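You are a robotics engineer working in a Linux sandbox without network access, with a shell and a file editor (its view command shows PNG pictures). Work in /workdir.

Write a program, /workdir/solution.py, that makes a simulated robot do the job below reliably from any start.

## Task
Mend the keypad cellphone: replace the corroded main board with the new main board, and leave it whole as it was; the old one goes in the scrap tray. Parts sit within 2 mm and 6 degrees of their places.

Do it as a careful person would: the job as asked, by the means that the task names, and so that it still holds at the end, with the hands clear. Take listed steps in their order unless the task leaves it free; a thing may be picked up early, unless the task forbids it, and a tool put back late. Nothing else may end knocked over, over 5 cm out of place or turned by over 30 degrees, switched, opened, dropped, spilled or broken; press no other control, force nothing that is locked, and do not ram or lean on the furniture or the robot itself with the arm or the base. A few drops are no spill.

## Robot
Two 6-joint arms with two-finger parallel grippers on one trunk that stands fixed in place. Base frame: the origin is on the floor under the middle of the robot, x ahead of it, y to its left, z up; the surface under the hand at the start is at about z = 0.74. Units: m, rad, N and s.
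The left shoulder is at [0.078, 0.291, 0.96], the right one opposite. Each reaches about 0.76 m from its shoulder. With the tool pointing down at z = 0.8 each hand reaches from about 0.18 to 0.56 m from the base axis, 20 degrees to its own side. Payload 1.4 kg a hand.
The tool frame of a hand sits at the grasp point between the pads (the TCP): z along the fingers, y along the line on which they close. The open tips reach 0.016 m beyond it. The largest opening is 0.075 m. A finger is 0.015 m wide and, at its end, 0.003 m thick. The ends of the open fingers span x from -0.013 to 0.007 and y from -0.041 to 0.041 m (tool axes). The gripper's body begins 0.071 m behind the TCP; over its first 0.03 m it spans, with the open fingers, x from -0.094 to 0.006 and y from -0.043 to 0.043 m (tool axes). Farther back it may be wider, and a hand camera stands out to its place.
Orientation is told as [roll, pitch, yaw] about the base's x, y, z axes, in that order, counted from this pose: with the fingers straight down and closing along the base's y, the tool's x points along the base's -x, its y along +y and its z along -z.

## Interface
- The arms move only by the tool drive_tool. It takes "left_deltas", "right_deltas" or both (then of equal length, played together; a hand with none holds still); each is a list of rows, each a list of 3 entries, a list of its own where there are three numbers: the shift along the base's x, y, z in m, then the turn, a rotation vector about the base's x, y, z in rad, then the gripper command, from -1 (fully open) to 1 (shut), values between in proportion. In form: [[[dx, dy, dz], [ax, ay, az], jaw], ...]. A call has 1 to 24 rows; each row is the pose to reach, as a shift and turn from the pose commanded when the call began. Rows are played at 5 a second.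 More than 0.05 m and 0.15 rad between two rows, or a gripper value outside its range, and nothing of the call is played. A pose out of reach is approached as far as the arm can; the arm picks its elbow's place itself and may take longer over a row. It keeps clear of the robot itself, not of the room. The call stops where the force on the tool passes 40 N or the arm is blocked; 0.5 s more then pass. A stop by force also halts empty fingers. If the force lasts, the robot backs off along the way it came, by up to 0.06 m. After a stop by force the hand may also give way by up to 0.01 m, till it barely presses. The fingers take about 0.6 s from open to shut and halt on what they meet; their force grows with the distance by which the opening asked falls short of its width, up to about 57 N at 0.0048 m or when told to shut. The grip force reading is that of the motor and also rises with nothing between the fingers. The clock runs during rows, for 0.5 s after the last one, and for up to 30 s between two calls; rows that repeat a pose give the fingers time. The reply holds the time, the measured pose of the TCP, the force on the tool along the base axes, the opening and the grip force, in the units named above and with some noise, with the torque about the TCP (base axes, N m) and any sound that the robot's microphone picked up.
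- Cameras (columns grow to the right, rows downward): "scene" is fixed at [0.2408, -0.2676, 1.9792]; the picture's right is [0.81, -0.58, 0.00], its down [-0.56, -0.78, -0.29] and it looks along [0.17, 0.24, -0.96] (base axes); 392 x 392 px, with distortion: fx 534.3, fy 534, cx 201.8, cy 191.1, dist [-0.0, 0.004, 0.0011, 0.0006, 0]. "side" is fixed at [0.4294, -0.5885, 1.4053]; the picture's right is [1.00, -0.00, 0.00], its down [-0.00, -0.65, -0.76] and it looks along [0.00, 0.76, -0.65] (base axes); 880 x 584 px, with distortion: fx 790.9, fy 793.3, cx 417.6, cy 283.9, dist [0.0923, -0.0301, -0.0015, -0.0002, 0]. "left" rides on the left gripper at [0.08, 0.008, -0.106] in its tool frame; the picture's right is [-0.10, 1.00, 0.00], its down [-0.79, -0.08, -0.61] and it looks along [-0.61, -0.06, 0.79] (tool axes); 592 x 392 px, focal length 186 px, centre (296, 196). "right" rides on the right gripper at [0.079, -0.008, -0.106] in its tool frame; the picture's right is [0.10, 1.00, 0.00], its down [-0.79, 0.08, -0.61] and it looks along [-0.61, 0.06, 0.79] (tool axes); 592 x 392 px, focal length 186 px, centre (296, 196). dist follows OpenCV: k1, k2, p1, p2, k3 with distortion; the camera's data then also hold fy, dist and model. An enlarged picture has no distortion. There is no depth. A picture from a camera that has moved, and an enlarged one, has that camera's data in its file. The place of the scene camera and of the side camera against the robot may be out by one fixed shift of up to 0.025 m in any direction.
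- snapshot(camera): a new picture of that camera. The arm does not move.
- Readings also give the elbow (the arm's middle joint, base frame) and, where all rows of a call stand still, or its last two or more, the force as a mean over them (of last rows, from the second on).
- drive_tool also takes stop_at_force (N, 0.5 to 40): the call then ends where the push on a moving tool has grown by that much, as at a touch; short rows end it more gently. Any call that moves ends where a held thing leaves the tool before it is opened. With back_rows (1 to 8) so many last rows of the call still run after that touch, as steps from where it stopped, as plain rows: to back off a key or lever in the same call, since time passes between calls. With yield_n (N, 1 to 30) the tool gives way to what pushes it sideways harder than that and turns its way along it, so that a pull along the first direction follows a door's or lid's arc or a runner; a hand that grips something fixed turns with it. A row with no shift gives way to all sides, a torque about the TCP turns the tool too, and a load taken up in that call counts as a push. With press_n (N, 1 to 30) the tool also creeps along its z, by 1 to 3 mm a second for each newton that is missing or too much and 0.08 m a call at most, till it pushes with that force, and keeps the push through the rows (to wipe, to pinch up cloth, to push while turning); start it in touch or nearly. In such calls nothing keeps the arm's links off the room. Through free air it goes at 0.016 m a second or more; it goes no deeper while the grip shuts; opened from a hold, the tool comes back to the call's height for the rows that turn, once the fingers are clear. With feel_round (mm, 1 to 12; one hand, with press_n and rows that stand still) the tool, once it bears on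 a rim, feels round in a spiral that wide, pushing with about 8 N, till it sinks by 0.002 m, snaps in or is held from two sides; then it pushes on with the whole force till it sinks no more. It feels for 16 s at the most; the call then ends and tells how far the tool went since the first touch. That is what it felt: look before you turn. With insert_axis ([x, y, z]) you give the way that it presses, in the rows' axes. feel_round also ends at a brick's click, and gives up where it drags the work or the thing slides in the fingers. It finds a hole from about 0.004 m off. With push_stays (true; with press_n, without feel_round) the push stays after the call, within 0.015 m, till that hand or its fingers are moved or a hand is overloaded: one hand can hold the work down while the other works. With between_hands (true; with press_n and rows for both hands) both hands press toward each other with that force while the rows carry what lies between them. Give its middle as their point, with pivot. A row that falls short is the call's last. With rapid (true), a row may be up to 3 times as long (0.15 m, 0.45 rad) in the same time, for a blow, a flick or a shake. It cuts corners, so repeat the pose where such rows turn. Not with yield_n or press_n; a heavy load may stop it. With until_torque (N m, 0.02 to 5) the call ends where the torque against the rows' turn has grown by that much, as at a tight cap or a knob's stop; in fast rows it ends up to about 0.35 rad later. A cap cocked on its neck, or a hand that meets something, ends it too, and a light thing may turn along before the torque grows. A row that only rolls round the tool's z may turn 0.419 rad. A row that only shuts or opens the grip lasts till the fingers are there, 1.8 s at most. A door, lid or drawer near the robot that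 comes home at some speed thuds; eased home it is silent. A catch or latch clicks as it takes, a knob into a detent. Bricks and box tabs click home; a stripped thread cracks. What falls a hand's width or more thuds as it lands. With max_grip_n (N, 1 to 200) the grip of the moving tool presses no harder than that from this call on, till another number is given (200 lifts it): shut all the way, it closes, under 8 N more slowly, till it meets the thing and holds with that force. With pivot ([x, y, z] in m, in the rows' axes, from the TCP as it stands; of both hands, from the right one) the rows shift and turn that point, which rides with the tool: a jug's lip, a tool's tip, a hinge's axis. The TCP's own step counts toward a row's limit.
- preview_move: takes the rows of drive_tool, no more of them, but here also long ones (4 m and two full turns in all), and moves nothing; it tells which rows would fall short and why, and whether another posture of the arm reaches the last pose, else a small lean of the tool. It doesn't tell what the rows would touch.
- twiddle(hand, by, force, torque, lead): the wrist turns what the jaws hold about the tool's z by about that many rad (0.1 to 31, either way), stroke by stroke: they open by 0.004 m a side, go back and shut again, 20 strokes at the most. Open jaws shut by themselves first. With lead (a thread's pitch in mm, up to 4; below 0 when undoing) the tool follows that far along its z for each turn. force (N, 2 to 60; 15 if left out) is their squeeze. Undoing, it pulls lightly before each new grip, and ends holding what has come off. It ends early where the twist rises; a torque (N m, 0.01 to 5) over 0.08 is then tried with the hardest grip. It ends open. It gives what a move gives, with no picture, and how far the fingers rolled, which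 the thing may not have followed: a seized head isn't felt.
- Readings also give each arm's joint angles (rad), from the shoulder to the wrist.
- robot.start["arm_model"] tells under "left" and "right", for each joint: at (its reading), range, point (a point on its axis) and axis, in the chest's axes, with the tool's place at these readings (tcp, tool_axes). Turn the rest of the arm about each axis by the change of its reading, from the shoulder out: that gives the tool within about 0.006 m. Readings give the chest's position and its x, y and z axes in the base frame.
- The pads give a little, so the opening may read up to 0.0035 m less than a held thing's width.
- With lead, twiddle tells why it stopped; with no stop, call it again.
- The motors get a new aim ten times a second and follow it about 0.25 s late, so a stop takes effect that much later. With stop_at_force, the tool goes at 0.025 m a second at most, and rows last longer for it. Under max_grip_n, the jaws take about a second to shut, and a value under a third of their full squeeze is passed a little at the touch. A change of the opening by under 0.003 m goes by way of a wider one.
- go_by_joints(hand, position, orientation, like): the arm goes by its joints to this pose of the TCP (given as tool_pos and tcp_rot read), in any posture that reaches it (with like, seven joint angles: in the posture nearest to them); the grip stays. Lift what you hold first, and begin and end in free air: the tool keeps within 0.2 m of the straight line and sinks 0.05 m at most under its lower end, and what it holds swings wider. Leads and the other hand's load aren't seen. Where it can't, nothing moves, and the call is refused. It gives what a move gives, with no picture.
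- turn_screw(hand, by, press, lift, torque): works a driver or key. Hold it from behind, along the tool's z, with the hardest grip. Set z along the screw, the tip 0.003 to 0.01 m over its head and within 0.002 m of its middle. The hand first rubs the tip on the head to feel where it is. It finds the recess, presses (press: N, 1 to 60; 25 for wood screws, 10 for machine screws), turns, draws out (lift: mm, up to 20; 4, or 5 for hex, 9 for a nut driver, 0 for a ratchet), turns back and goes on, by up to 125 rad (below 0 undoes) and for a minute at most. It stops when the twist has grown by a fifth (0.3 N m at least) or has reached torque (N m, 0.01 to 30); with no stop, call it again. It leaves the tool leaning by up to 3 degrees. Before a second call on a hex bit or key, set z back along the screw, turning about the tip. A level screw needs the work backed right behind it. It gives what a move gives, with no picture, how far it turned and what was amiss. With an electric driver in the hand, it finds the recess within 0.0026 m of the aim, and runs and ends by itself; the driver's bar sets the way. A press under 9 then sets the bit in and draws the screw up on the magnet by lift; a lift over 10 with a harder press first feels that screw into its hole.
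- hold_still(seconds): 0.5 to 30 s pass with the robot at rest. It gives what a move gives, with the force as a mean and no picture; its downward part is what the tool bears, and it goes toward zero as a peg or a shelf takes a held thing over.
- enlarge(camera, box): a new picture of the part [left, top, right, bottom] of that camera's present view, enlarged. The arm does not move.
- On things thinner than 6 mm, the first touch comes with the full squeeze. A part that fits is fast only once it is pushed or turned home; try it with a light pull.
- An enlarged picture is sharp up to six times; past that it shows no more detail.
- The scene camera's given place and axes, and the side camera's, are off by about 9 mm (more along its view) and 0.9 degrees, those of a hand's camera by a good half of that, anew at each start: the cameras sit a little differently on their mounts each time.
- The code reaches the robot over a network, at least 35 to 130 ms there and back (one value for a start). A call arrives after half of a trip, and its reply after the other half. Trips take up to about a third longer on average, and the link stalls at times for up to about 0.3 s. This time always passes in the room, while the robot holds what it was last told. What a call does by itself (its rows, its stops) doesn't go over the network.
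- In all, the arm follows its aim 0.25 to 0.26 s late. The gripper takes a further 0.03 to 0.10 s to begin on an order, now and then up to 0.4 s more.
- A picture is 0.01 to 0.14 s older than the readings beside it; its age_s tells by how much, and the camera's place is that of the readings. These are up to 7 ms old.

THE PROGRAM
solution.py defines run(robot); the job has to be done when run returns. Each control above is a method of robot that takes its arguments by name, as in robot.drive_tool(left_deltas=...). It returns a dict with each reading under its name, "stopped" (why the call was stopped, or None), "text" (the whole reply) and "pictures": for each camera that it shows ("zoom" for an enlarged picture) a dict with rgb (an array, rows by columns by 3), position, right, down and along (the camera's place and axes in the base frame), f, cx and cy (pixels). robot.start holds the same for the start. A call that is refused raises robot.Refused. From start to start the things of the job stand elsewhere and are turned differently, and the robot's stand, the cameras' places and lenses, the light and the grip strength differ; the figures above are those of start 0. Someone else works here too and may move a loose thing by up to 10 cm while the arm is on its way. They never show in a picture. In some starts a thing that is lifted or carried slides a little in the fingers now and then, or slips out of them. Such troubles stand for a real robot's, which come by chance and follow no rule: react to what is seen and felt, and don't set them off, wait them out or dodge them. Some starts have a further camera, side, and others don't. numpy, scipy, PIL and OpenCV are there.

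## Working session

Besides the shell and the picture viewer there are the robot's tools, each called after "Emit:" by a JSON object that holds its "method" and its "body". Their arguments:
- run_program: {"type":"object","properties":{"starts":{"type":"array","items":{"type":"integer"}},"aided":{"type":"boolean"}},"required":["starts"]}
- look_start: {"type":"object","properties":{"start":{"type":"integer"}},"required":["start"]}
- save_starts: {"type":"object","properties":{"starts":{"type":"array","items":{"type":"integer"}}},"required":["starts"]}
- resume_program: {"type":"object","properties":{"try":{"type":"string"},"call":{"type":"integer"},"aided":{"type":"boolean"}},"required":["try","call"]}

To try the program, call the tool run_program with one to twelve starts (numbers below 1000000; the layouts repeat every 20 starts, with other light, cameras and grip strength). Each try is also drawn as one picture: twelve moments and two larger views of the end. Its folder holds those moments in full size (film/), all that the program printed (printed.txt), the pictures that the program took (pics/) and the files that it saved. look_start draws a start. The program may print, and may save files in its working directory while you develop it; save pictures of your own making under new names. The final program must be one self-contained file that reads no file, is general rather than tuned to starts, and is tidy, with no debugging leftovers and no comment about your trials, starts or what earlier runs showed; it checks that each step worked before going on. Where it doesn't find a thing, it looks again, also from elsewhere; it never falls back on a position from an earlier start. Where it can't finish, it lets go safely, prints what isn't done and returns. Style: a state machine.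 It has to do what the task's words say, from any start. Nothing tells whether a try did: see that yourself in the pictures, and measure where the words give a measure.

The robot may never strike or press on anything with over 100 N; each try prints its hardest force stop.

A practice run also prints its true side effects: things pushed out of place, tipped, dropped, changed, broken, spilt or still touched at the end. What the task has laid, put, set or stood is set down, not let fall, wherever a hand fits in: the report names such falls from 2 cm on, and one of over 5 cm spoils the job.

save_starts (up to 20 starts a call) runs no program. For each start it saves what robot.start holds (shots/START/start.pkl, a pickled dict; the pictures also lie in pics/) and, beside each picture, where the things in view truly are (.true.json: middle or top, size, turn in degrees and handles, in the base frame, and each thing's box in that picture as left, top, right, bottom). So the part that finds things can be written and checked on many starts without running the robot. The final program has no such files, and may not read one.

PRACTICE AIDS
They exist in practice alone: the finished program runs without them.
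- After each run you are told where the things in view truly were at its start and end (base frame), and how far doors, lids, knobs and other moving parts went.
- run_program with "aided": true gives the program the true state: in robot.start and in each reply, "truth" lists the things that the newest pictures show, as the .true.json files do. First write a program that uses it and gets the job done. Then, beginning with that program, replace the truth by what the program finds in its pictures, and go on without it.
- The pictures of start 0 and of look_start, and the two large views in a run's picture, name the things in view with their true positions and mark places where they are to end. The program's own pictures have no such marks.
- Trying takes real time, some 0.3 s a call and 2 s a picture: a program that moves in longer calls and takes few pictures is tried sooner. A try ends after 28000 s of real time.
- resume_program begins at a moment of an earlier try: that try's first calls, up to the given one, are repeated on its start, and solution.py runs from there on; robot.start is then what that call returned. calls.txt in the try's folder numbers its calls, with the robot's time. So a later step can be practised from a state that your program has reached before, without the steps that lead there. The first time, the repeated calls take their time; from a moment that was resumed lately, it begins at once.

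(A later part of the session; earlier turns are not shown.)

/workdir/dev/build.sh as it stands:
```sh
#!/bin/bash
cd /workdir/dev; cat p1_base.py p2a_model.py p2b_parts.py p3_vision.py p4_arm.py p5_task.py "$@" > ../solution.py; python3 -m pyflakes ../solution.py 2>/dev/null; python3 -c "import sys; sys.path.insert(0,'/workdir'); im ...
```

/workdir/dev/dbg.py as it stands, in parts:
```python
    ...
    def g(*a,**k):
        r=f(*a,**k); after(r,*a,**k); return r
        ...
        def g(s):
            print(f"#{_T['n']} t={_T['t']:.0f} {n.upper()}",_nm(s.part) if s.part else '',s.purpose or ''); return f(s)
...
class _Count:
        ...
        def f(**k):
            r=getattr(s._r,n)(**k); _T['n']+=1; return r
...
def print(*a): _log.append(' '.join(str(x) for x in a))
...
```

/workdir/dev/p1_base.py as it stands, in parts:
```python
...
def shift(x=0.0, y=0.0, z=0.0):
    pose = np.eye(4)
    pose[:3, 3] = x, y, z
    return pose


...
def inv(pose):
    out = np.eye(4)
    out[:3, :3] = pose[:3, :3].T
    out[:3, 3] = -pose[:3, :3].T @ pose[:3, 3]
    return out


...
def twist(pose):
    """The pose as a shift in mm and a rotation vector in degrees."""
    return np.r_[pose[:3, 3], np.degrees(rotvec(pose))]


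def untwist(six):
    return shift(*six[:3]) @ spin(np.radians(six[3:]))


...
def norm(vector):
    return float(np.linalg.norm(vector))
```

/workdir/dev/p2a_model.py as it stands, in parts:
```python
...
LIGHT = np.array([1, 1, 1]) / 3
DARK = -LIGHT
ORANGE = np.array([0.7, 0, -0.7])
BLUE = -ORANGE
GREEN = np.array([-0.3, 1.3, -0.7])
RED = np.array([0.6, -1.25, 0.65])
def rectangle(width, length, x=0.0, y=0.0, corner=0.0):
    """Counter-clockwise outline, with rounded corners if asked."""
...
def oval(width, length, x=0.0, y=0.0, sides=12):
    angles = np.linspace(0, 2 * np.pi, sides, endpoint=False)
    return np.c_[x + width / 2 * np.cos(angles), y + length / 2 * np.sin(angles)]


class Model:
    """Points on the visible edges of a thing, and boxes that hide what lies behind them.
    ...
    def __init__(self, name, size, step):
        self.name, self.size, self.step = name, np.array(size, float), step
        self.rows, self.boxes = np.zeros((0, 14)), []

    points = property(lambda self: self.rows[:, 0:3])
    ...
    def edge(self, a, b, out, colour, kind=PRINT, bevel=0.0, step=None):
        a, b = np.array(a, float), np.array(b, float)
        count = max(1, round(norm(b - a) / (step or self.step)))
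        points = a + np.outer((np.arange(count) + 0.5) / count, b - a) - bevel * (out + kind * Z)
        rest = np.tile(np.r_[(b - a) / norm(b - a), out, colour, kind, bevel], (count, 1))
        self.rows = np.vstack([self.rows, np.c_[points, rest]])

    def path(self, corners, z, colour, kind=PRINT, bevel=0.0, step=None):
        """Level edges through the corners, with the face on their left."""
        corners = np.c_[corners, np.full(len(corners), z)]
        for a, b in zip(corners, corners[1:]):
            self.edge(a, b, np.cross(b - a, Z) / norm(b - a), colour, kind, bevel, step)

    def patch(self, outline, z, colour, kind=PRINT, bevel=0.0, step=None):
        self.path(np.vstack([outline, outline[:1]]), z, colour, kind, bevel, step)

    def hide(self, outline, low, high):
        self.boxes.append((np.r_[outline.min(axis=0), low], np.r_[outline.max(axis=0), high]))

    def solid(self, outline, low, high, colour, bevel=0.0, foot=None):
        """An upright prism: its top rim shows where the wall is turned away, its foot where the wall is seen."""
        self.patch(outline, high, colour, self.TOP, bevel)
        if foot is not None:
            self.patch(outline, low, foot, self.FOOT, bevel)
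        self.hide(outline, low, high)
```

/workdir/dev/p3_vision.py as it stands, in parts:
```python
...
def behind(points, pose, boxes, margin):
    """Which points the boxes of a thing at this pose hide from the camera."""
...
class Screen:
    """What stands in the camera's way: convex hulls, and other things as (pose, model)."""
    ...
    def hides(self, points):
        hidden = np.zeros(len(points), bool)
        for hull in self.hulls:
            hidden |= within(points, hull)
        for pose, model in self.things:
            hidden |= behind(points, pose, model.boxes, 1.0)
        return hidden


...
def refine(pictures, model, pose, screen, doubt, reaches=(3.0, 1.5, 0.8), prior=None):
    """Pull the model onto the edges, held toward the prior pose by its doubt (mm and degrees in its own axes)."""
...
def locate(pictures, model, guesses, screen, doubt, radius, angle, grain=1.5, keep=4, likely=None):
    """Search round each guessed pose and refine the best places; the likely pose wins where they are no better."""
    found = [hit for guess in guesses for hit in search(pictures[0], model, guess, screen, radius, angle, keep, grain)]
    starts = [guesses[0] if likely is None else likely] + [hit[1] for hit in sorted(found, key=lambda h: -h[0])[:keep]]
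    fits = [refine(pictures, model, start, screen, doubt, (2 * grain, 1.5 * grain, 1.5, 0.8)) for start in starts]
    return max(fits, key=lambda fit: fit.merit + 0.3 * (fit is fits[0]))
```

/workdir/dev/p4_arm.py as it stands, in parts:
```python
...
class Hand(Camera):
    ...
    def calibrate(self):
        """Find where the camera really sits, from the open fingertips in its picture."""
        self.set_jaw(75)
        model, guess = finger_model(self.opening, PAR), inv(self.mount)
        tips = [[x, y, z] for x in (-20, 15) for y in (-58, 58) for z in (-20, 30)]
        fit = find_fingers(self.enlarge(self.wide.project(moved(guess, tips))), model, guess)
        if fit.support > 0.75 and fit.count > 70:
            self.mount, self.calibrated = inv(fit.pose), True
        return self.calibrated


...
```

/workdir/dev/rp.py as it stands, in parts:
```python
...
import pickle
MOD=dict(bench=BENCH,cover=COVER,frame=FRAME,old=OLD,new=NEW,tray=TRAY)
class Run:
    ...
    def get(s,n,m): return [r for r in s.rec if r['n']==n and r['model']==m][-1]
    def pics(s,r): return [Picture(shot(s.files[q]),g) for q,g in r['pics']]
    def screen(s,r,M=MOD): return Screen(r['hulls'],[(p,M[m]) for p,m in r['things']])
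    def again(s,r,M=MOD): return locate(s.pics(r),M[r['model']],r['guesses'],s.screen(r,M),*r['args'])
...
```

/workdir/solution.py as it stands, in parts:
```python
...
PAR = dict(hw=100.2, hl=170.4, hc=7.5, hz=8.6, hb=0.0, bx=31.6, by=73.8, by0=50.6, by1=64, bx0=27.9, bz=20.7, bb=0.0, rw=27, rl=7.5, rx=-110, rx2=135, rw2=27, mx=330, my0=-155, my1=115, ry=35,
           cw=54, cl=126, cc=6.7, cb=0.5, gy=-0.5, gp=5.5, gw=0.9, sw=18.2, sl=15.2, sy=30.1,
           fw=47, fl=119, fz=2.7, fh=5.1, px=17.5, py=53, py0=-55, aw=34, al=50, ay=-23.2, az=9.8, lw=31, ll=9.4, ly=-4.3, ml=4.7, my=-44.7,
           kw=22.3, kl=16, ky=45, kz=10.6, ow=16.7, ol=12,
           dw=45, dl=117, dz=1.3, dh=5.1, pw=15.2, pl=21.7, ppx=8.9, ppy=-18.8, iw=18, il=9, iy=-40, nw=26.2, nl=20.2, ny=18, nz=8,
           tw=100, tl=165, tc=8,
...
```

View /workdir/pics/m.png

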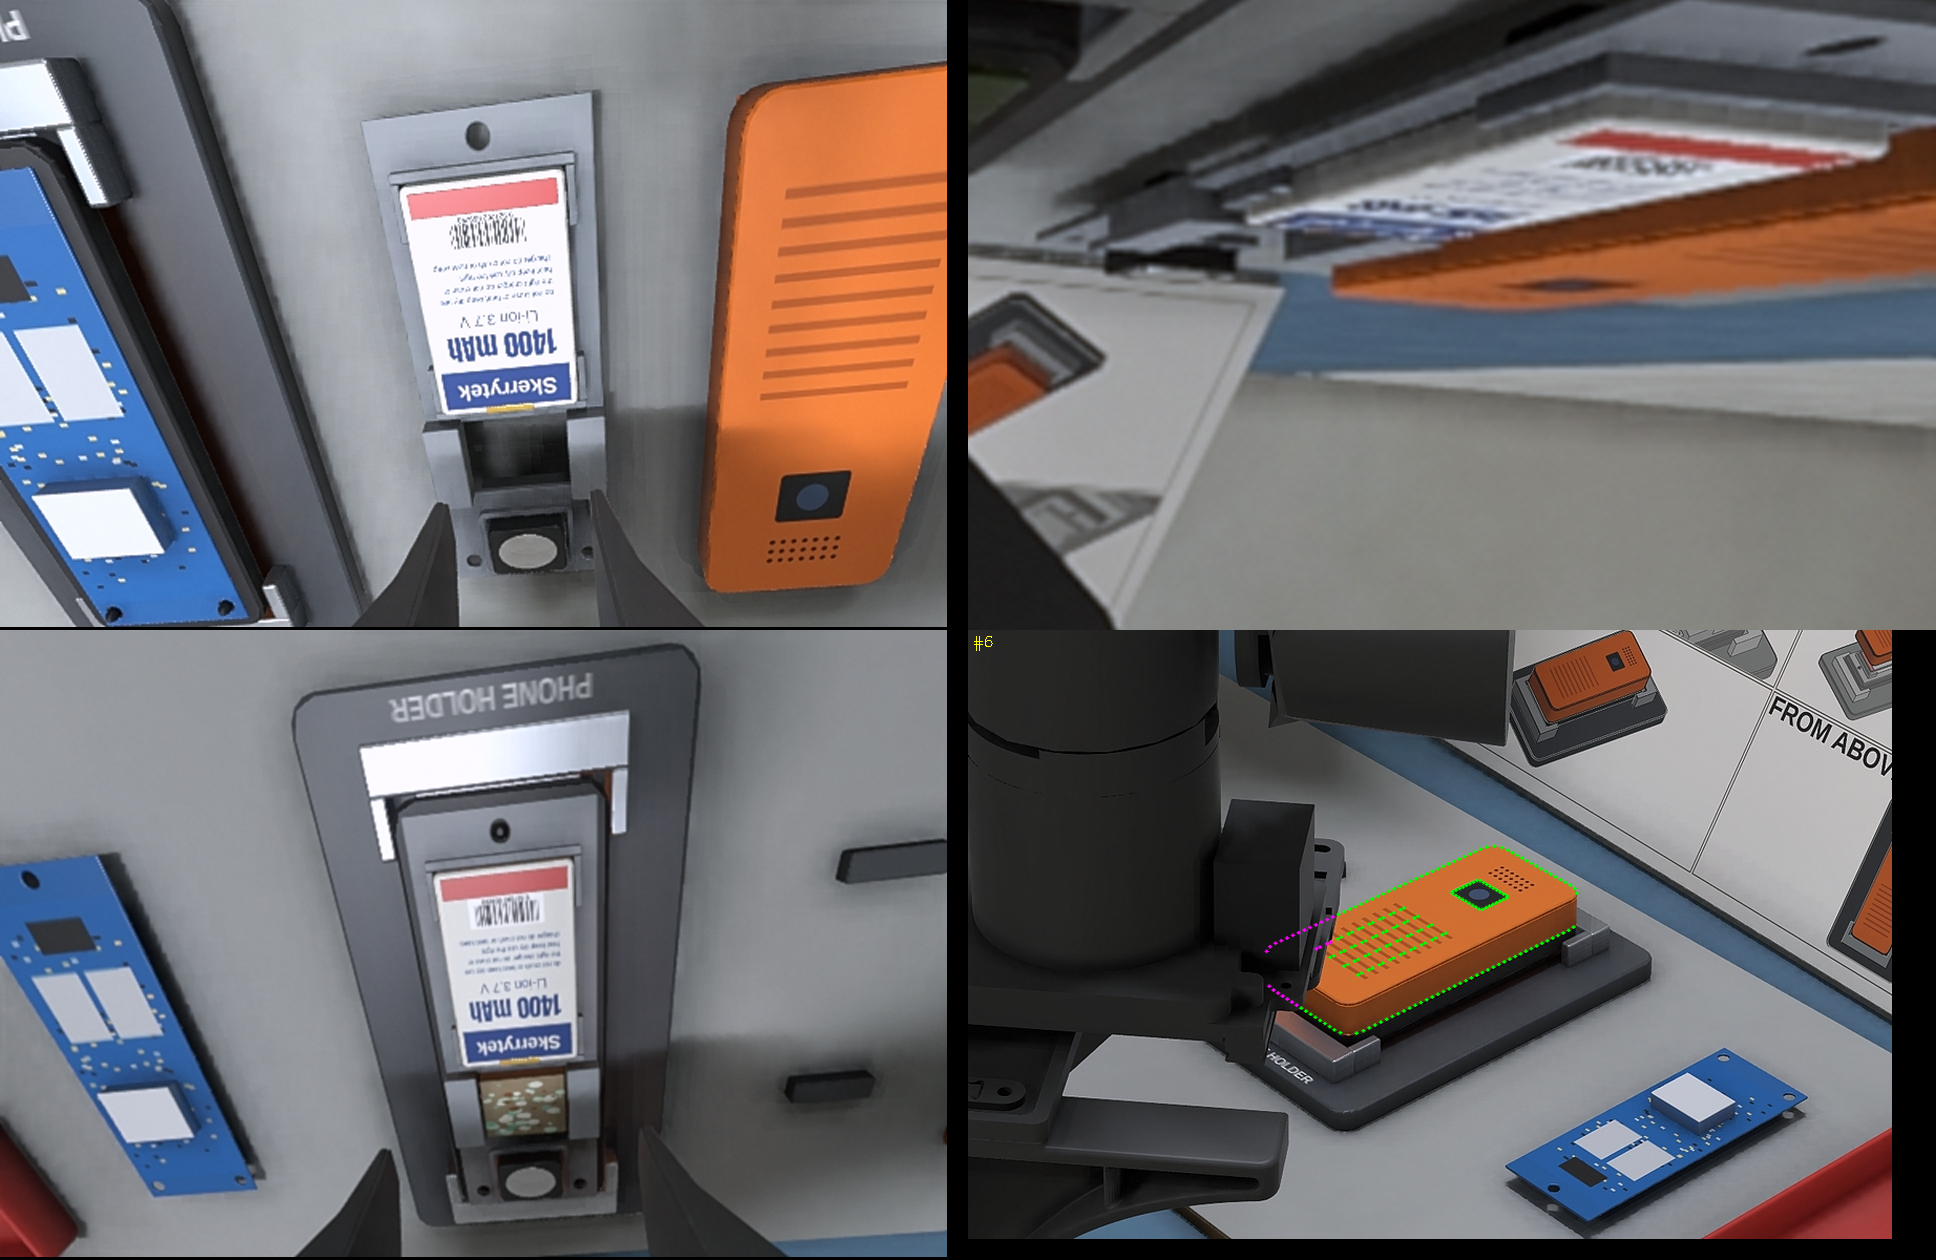

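```bash
cd /workdir/dev; mkdir -p v1; cp p*.py dbg.py v1/; cat > p2b_parts.py <<'E'


PINS = ((17.5, 53.0), (-17.5, 53.0), (0.0, -55.0))


def bench_model():
    """The holder with the front shell in it, the rests beside it and the board that they stand on."""
    model = Model("phone holder", (100, 170, 24), 4.0)
    model.solid(rectangle(100.2, 170.4, corner=7.5), 0, 8.6, DARK, foot=DARK)
    bracket = np.array([[-27.9, 50.6], [-27.9, 64], [27.9, 64], [27.9, 50.6],
                        [31.6, 50.6], [31.6, 73.8], [-31.6, 73.8], [-31.6, 50.6]])
    for end in (1, -1):
        model.patch(end * bracket, 20.7, LIGHT, step=3)
        model.hide(rectangle(63.2, 9.8, y=end * 68.9), 0, 20.7)
        for x in (-110, 135):
            model.solid(rectangle(27, 7.5, x, end * 35), 0, 8, DARK, foot=DARK)
    model.hide(rectangle(54, 126), 0, 24)
    model.path(np.array([[330, -100], [330, 115], [-330, 115], [-330, -100]]), 0, ORANGE, step=12)
    return model


def cover_model():
    model = Model("back cover", (54, 126, 15), 3.0)
    model.solid(rectangle(54, 126, corner=6.7), 0, 15, ORANGE, 0.5, ORANGE)
    for groove in -0.5 - 5.5 * np.arange(9):
        model.path(np.array([[17, groove + 0.9], [-17, groove + 0.9]]), 15, -ORANGE, step=8)
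        model.path(np.array([[-17, groove - 0.9], [17, groove - 0.9]]), 15, -ORANGE, step=8)
    model.patch(rectangle(18.2, 15.2, y=30.1), 15, -ORANGE, step=2)
    return model


def frame_model():
    model = Model("inner frame", (47, 119, 11), 3.0)
    model.solid(rectangle(47, 119), 0, 2.7, LIGHT, 0.3)
    for side in (1, -1):
        model.hide(rectangle(9.5, 24, side * 18.75, 18), 0, 8.7)
    for x, y in PINS:
        model.patch(oval(5.1, 5.1, x, y, 8), 2.7, DARK)
    return model


def battery_model():
    model = Model("battery", (34, 50, 7), 3.0)
    model.solid(rectangle(34, 50, corner=1.5), 0, 7.1, LIGHT, 0.5)
    model.patch(rectangle(31, 9.4, y=18.9), 7.1, DARK, step=2)
    model.patch(rectangle(31, 4.7, y=-21.5), 7.1, RED, step=2)
    return model


def speaker_model():
    model = Model("loudspeaker", (22, 16, 8), 1.3)
    model.solid(rectangle(22.3, 16, corner=2), 0, 7.9, DARK, 0.5)
    model.patch(oval(16.7, 12, sides=36), 7.9, LIGHT)
    return model


def board_model(name, colour, clean):
    model = Model(name, (45, 117, 8), 3.0)
    model.solid(rectangle(45, 117), 0, 1.3, colour, 0.1, colour)
    for x, y in PINS:
        model.patch(oval(5.1, 5.1, x, y, 8), 1.3, -colour)
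    if clean:
        for side in (1, -1):
            model.patch(rectangle(15.2, 21.7, side * 8.9, -18.8), 1.3, LIGHT)
        model.patch(rectangle(18, 9, y=-40), 1.3, -colour)
    model.patch(rectangle(26.2, 20.2, y=18), 8, LIGHT, step=2 if clean else 4)
    model.hide(rectangle(26, 20, y=18), 0, 8)
    return model


def tray_model():
    model = Model("scrap tray", (100, 165, 25), 4.0)
    model.patch(rectangle(100, 165, corner=8), 25, RED, Model.TOP, 1.0)
    model.patch(rectangle(100, 165, corner=8), 0, RED, Model.FOOT, 1.0)
    for side in (1, -1):
        model.hide(rectangle(3, 165, x=side * 48.5), 0, 25)
        model.hide(rectangle(100, 3, y=side * 81), 0, 25)
    return model


def finger_model(opening):
    """The outline of the fingertips as the hand's camera sees it, in the tool's frame."""
    model = Model("fingers", (20, 20, 20), 1.0)
    for side in (1, -1):
        def at(x, y, z):
            return x, side * (opening / 2 + y), z
        model.edge(at(4.7, 0, 16), at(-4.7, 0, 14.9), -side * Y, DARK)
        model.edge(at(-4.7, 0, 14.9), at(-16, 0, 1.6), -side * Y, DARK, step=1.5)
        model.edge(at(4.7, 0.3, 16), at(4.7, 2.4, 16), Z, DARK, step=0.3)
        model.edge(at(5, 3.1, 15), at(5.3, 7.7, -10), side * Y, DARK, step=1.5)
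        model.edge(at(5.3, 9, -14), at(5.3, 15.8, -30), side * Y, DARK, step=1.5)
    return model


BENCH, TRAY, COVER, FRAME = bench_model(), tray_model(), cover_model(), frame_model()
BATTERY, SPEAKER = battery_model(), speaker_model()
OLD, NEW = board_model("corroded main board", GREEN, False), board_model("new main board", BLUE, True)
E
python3 - <<'E'
import re
s=open('p2a_model.py').read()
s=s.replace("        self.rows, self.boxes = np.zeros((0, 14)), []\n","        self.rows, self.boxes = np.zeros((0, 14)), []\n")
s+='''
    def carrying(self, loads):
        """This model together with others that sit on it, each given with its shift."""
        whole = Model(self.name, self.size, self.step)
        whole.rows, whole.boxes = self.rows, list(self.boxes)
        for load, offset in loads:
            whole.rows = np.vstack([whole.rows, load.rows + np.r_[offset, np.zeros(11)]])
            whole.boxes += [(low + offset, high + offset) for low, high in load.boxes]
        return whole
'''
open('p2a_model.py','w').write(s)
s=open('p3_vision.py').read()
s=s.replace("behind(points, pose, model.boxes, 1.0)","behind(points, pose, model.boxes, np.array([1.0, 1.0, -2.0]))")
open('p3_vision.py','w').write(s)
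s=open('p4_arm.py').read()
s=s.replace("finger_model(self.opening, PAR)","finger_model(self.opening)")
open('p4_arm.py','w').write(s)
s=open('rp.py').read()
s=s.replace("MOD=dict(bench=BENCH,cover=COVER,frame=FRAME,old=OLD,new=NEW,tray=TRAY)","FULL=FRAME.carrying([(BATTERY,np.array([0,-23.2,2.7])),(SPEAKER,np.array([0,45,2.7]))])\nMOD=dict(bench=BENCH,cover=COVER,frame=FULL,bare=FRAME,old=OLD,new=NEW,tray=TRAY,bat=BATTERY,spk=SPEAKER)")
open('rp.py','w').write(s)
E
python3 - <<'E'
from rp import *
for run,calls in (('017_start11',(92,98,103,110,117,130)),('017_start2',(88,93,98)),('017_start4',(97,127,135,139,151,160,172))):
    R=Run(run)
    for n in calls:
        r=R.get(n,'old'); f=R.again(r); 
        try: b=R.get(n,'bench'); g=R.again(b); s=f"bench {b['support']:.2f}/{b['count']} -> {g.support:.2f}/{g.count} rel {twist(inv(g.pose)@f.pose)}"
        except IndexError: s=''
        print(run,n,f"{r['support']:.2f}/{r['count']} -> {f.support:.2f}/{f.count}",s)
E
```

```text
017_start11 92 0.71/127 -> 0.74/115 bench 0.45/98 -> 0.57/112 rel [-0.51  9.93 24.29 -0.08 -0.87 -0.02]
017_start11 98 0.48/62 -> 0.41/56 bench 0.65/146 -> 0.50/108 rel [-0.86 16.83 25.5  -2.33 -3.91 -0.64]
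017_start11 103 0.50/89 -> 0.73/114 bench 0.79/142 -> 0.75/144 rel [-0.03  0.34 24.16 -0.12  0.13 -0.03]
017_start11 110 0.64/105 -> 0.66/99 bench 0.71/135 -> 0.66/138 rel [ 0.04  1.17 23.79 -0.2  -0.31 -0.04]
017_start11 117 0.56/55 -> 0.57/64 bench 0.75/130 -> 0.74/145 rel [ 0.45  2.   23.24 -0.52 -0.26 -0.28]
017_start11 130 0.54/47 -> 0.56/65 bench 0.74/128 -> 0.73/138 rel [ 0.02  2.08 23.27 -0.48 -0.59 -0.41]
017_start2 88 0.75/133 -> 0.75/117 bench 0.76/160 -> 0.70/163 rel [ 0.09  0.49 24.05 -0.16 -0.02 -0.02]
017_start2 93 0.67/97 -> 0.69/98 bench 0.71/146 -> 0.70/151 rel [ 0.25  1.27 23.65 -0.3  -0.04 -0.04]
017_start2 98 0.52/52 -> 0.49/53 bench 0.71/127 -> 0.72/142 rel [ 1.56  2.89 23.35 -0.31 -0.37 -1.29]
017_start4 97 0.72/108 -> 0.72/93 bench 0.82/144 -> 0.81/147 rel [-0.09  0.68 23.95  0.02  0.34  0.1 ]
017_start4 127 0.41/19 -> 0.28/43 bench 0.62/66 -> 0.62/68 rel [278.84   6.51  -1.85   1.5    0.66   0.23]
017_start4 135 0.71/131 -> 0.73/125 
017_start4 139 0.40/32 -> 0.18/35 bench 0.65/86 -> 0.64/84 rel [276.41  -5.81   2.75   2.01   5.21  -1.88]
017_start4 151 0.67/31 -> 0.96/147 bench 0.65/75 -> 0.59/73 rel [281.47  19.29  -9.76   2.31   0.24   0.87]
017_start4 160 0.58/80 -> 0.72/123 
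017_start4 172 0.42/43 -> 0.96/149 bench 0.60/73 -> 0.59/73 rel [281.6   19.98 -11.65   3.     0.66   1.48]
```

```bash
cd /workdir/dev; cat > a9.py <<'E'
from rp import *
import time
rng=np.random.default_rng(0)
def bench2():
    m=bench_model()
    br = np.array([[-27.9, 50.6], [-27.9, 64], [27.9, 64], [27.9, 50.6],[31.6, 50.6], [31.6, 73.8], [-31.6, 73.8], [-31.6, 50.6]])
    for e in (1,-1): m.path(e*br[4:],8.6,LIGHT,Model.FOOT,step=3)
    return m
B2=bench2()
cases=[('017_start11',n) for n in (103,110,117,130)]+[('017_start2',n) for n in (88,98)]+[('017_start4',97),('017_start0',281),('017_start0',292),('017_start0',377)]
for run,n in cases:
    R=Run(run); r=R.get(n,'bench'); P=R.pics(r); true=r['pose']; out=[]
    for M in (BENCH,B2):
      t=refine(P,M,true,R.screen(r),(6,6,6,2,2,2))
      for lifts in ((0,),(0,-4,4,-8,8)):
        ok=0; sup=[]; rng=np.random.default_rng(1); t0=time.time()
        for k in range(8):
            e=untwist(np.r_[rng.normal(0,5,3),rng.normal(0,1.2,3)])
            g=e@true
            sc=Screen(r['hulls'],[(e@p,MOD[m]) for p,m in r['things']])
            f=locate(P,M,[g@shift(z=l) for l in lifts],sc,np.array([12,12,12,3.6,3.6,3.6]),14,1.5,1.7)
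            d=inv(f.pose)[:3,3]-inv(t.pose)[:3,3]
            if norm(d)<3: ok+=1
            else: sup.append(round(f.support,2))
        out.append(f'{ok} {sup} {(time.time()-t0)/8:.1f}s')
      out.append(f'[{t.support:.2f}/{t.count}]')
    print(run,n,' | '.join(out))
E
python3 a9.py
```

```text
017_start11 103 3 [0.39, 0.37, 0.51, 0.41, 0.63] 0.4s | 7 [0.52] 0.9s | [0.75/144] | 3 [0.38, 0.37, 0.51, 0.41, 0.63] 0.4s | 8 [] 0.9s | [0.75/144]
017_start11 110 3 [0.42, 0.46, 0.43, 0.44, 0.5] 0.4s | 8 [] 0.9s | [0.65/139] | 3 [0.35, 0.47, 0.43, 0.47, 0.49] 0.4s | 8 [] 0.9s | [0.59/140]
017_start11 117 2 [0.48, 0.62, 0.48, 0.31, 0.38, 0.55] 0.4s | 8 [] 0.9s | [0.74/145] | 3 [0.48, 0.48, 0.33, 0.4, 0.54] 0.4s | 7 [0.49] 0.9s | [0.67/145]
017_start11 130 4 [0.49, 0.47, 0.42, 0.53] 0.4s | 7 [0.48] 1.0s | [0.73/138] | 3 [0.45, 0.45, 0.33, 0.46, 0.49] 0.4s | 6 [0.55, 0.45] 0.9s | [0.65/140]
017_start2 88 4 [0.43, 0.42, 0.42, 0.48] 0.4s | 8 [] 0.9s | [0.70/163] | 4 [0.56, 0.49, 0.38, 0.45] 0.4s | 8 [] 1.0s | [0.70/163]
017_start2 98 2 [0.41, 0.49, 0.42, 0.38, 0.38, 0.47] 0.5s | 8 [] 1.1s | [0.72/142] | 4 [0.46, 0.4, 0.38, 0.46] 0.5s | 6 [0.47, 0.39] 1.1s | [0.66/143]
017_start4 97 6 [0.47, 0.42] 0.4s | 8 [] 1.0s | [0.80/145] | 7 [0.45] 0.4s | 8 [] 0.9s | [0.72/147]
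017_start0 281 1 [0.38, 0.66, 0.56, 0.59, 0.47, 0.4, 0.59] 0.4s | 2 [0.76, 0.7, 0.65, 0.47, 0.51, 0.68] 0.9s | [0.64/115] | 3 [0.35, 0.53, 0.41, 0.35, 0.51] 0.5s | 2 [0.58, 0.65, 0.59, 0.42, 0.42, 0.62] 0.9s | [0.59/119]
017_start0 292 0 [0.41, 0.66, 0.53, 0.61, 0.58, 0.5, 0.43, 0.5] 0.4s | 1 [0.58, 0.66, 0.61, 0.56, 0.51, 0.44, 0.62] 0.9s | [0.58/92] | 1 [0.38, 0.57, 0.48, 0.48, 0.42, 0.39, 0.42] 0.4s | 3 [0.51, 0.57, 0.53, 0.44, 0.42] 1.0s | [0.53/94]
017_start0 377 7 [0.49] 0.5s | 8 [] 1.2s | [0.84/252] | 7 [0.46] 0.5s | 8 [] 1.1s | [0.80/252]
```

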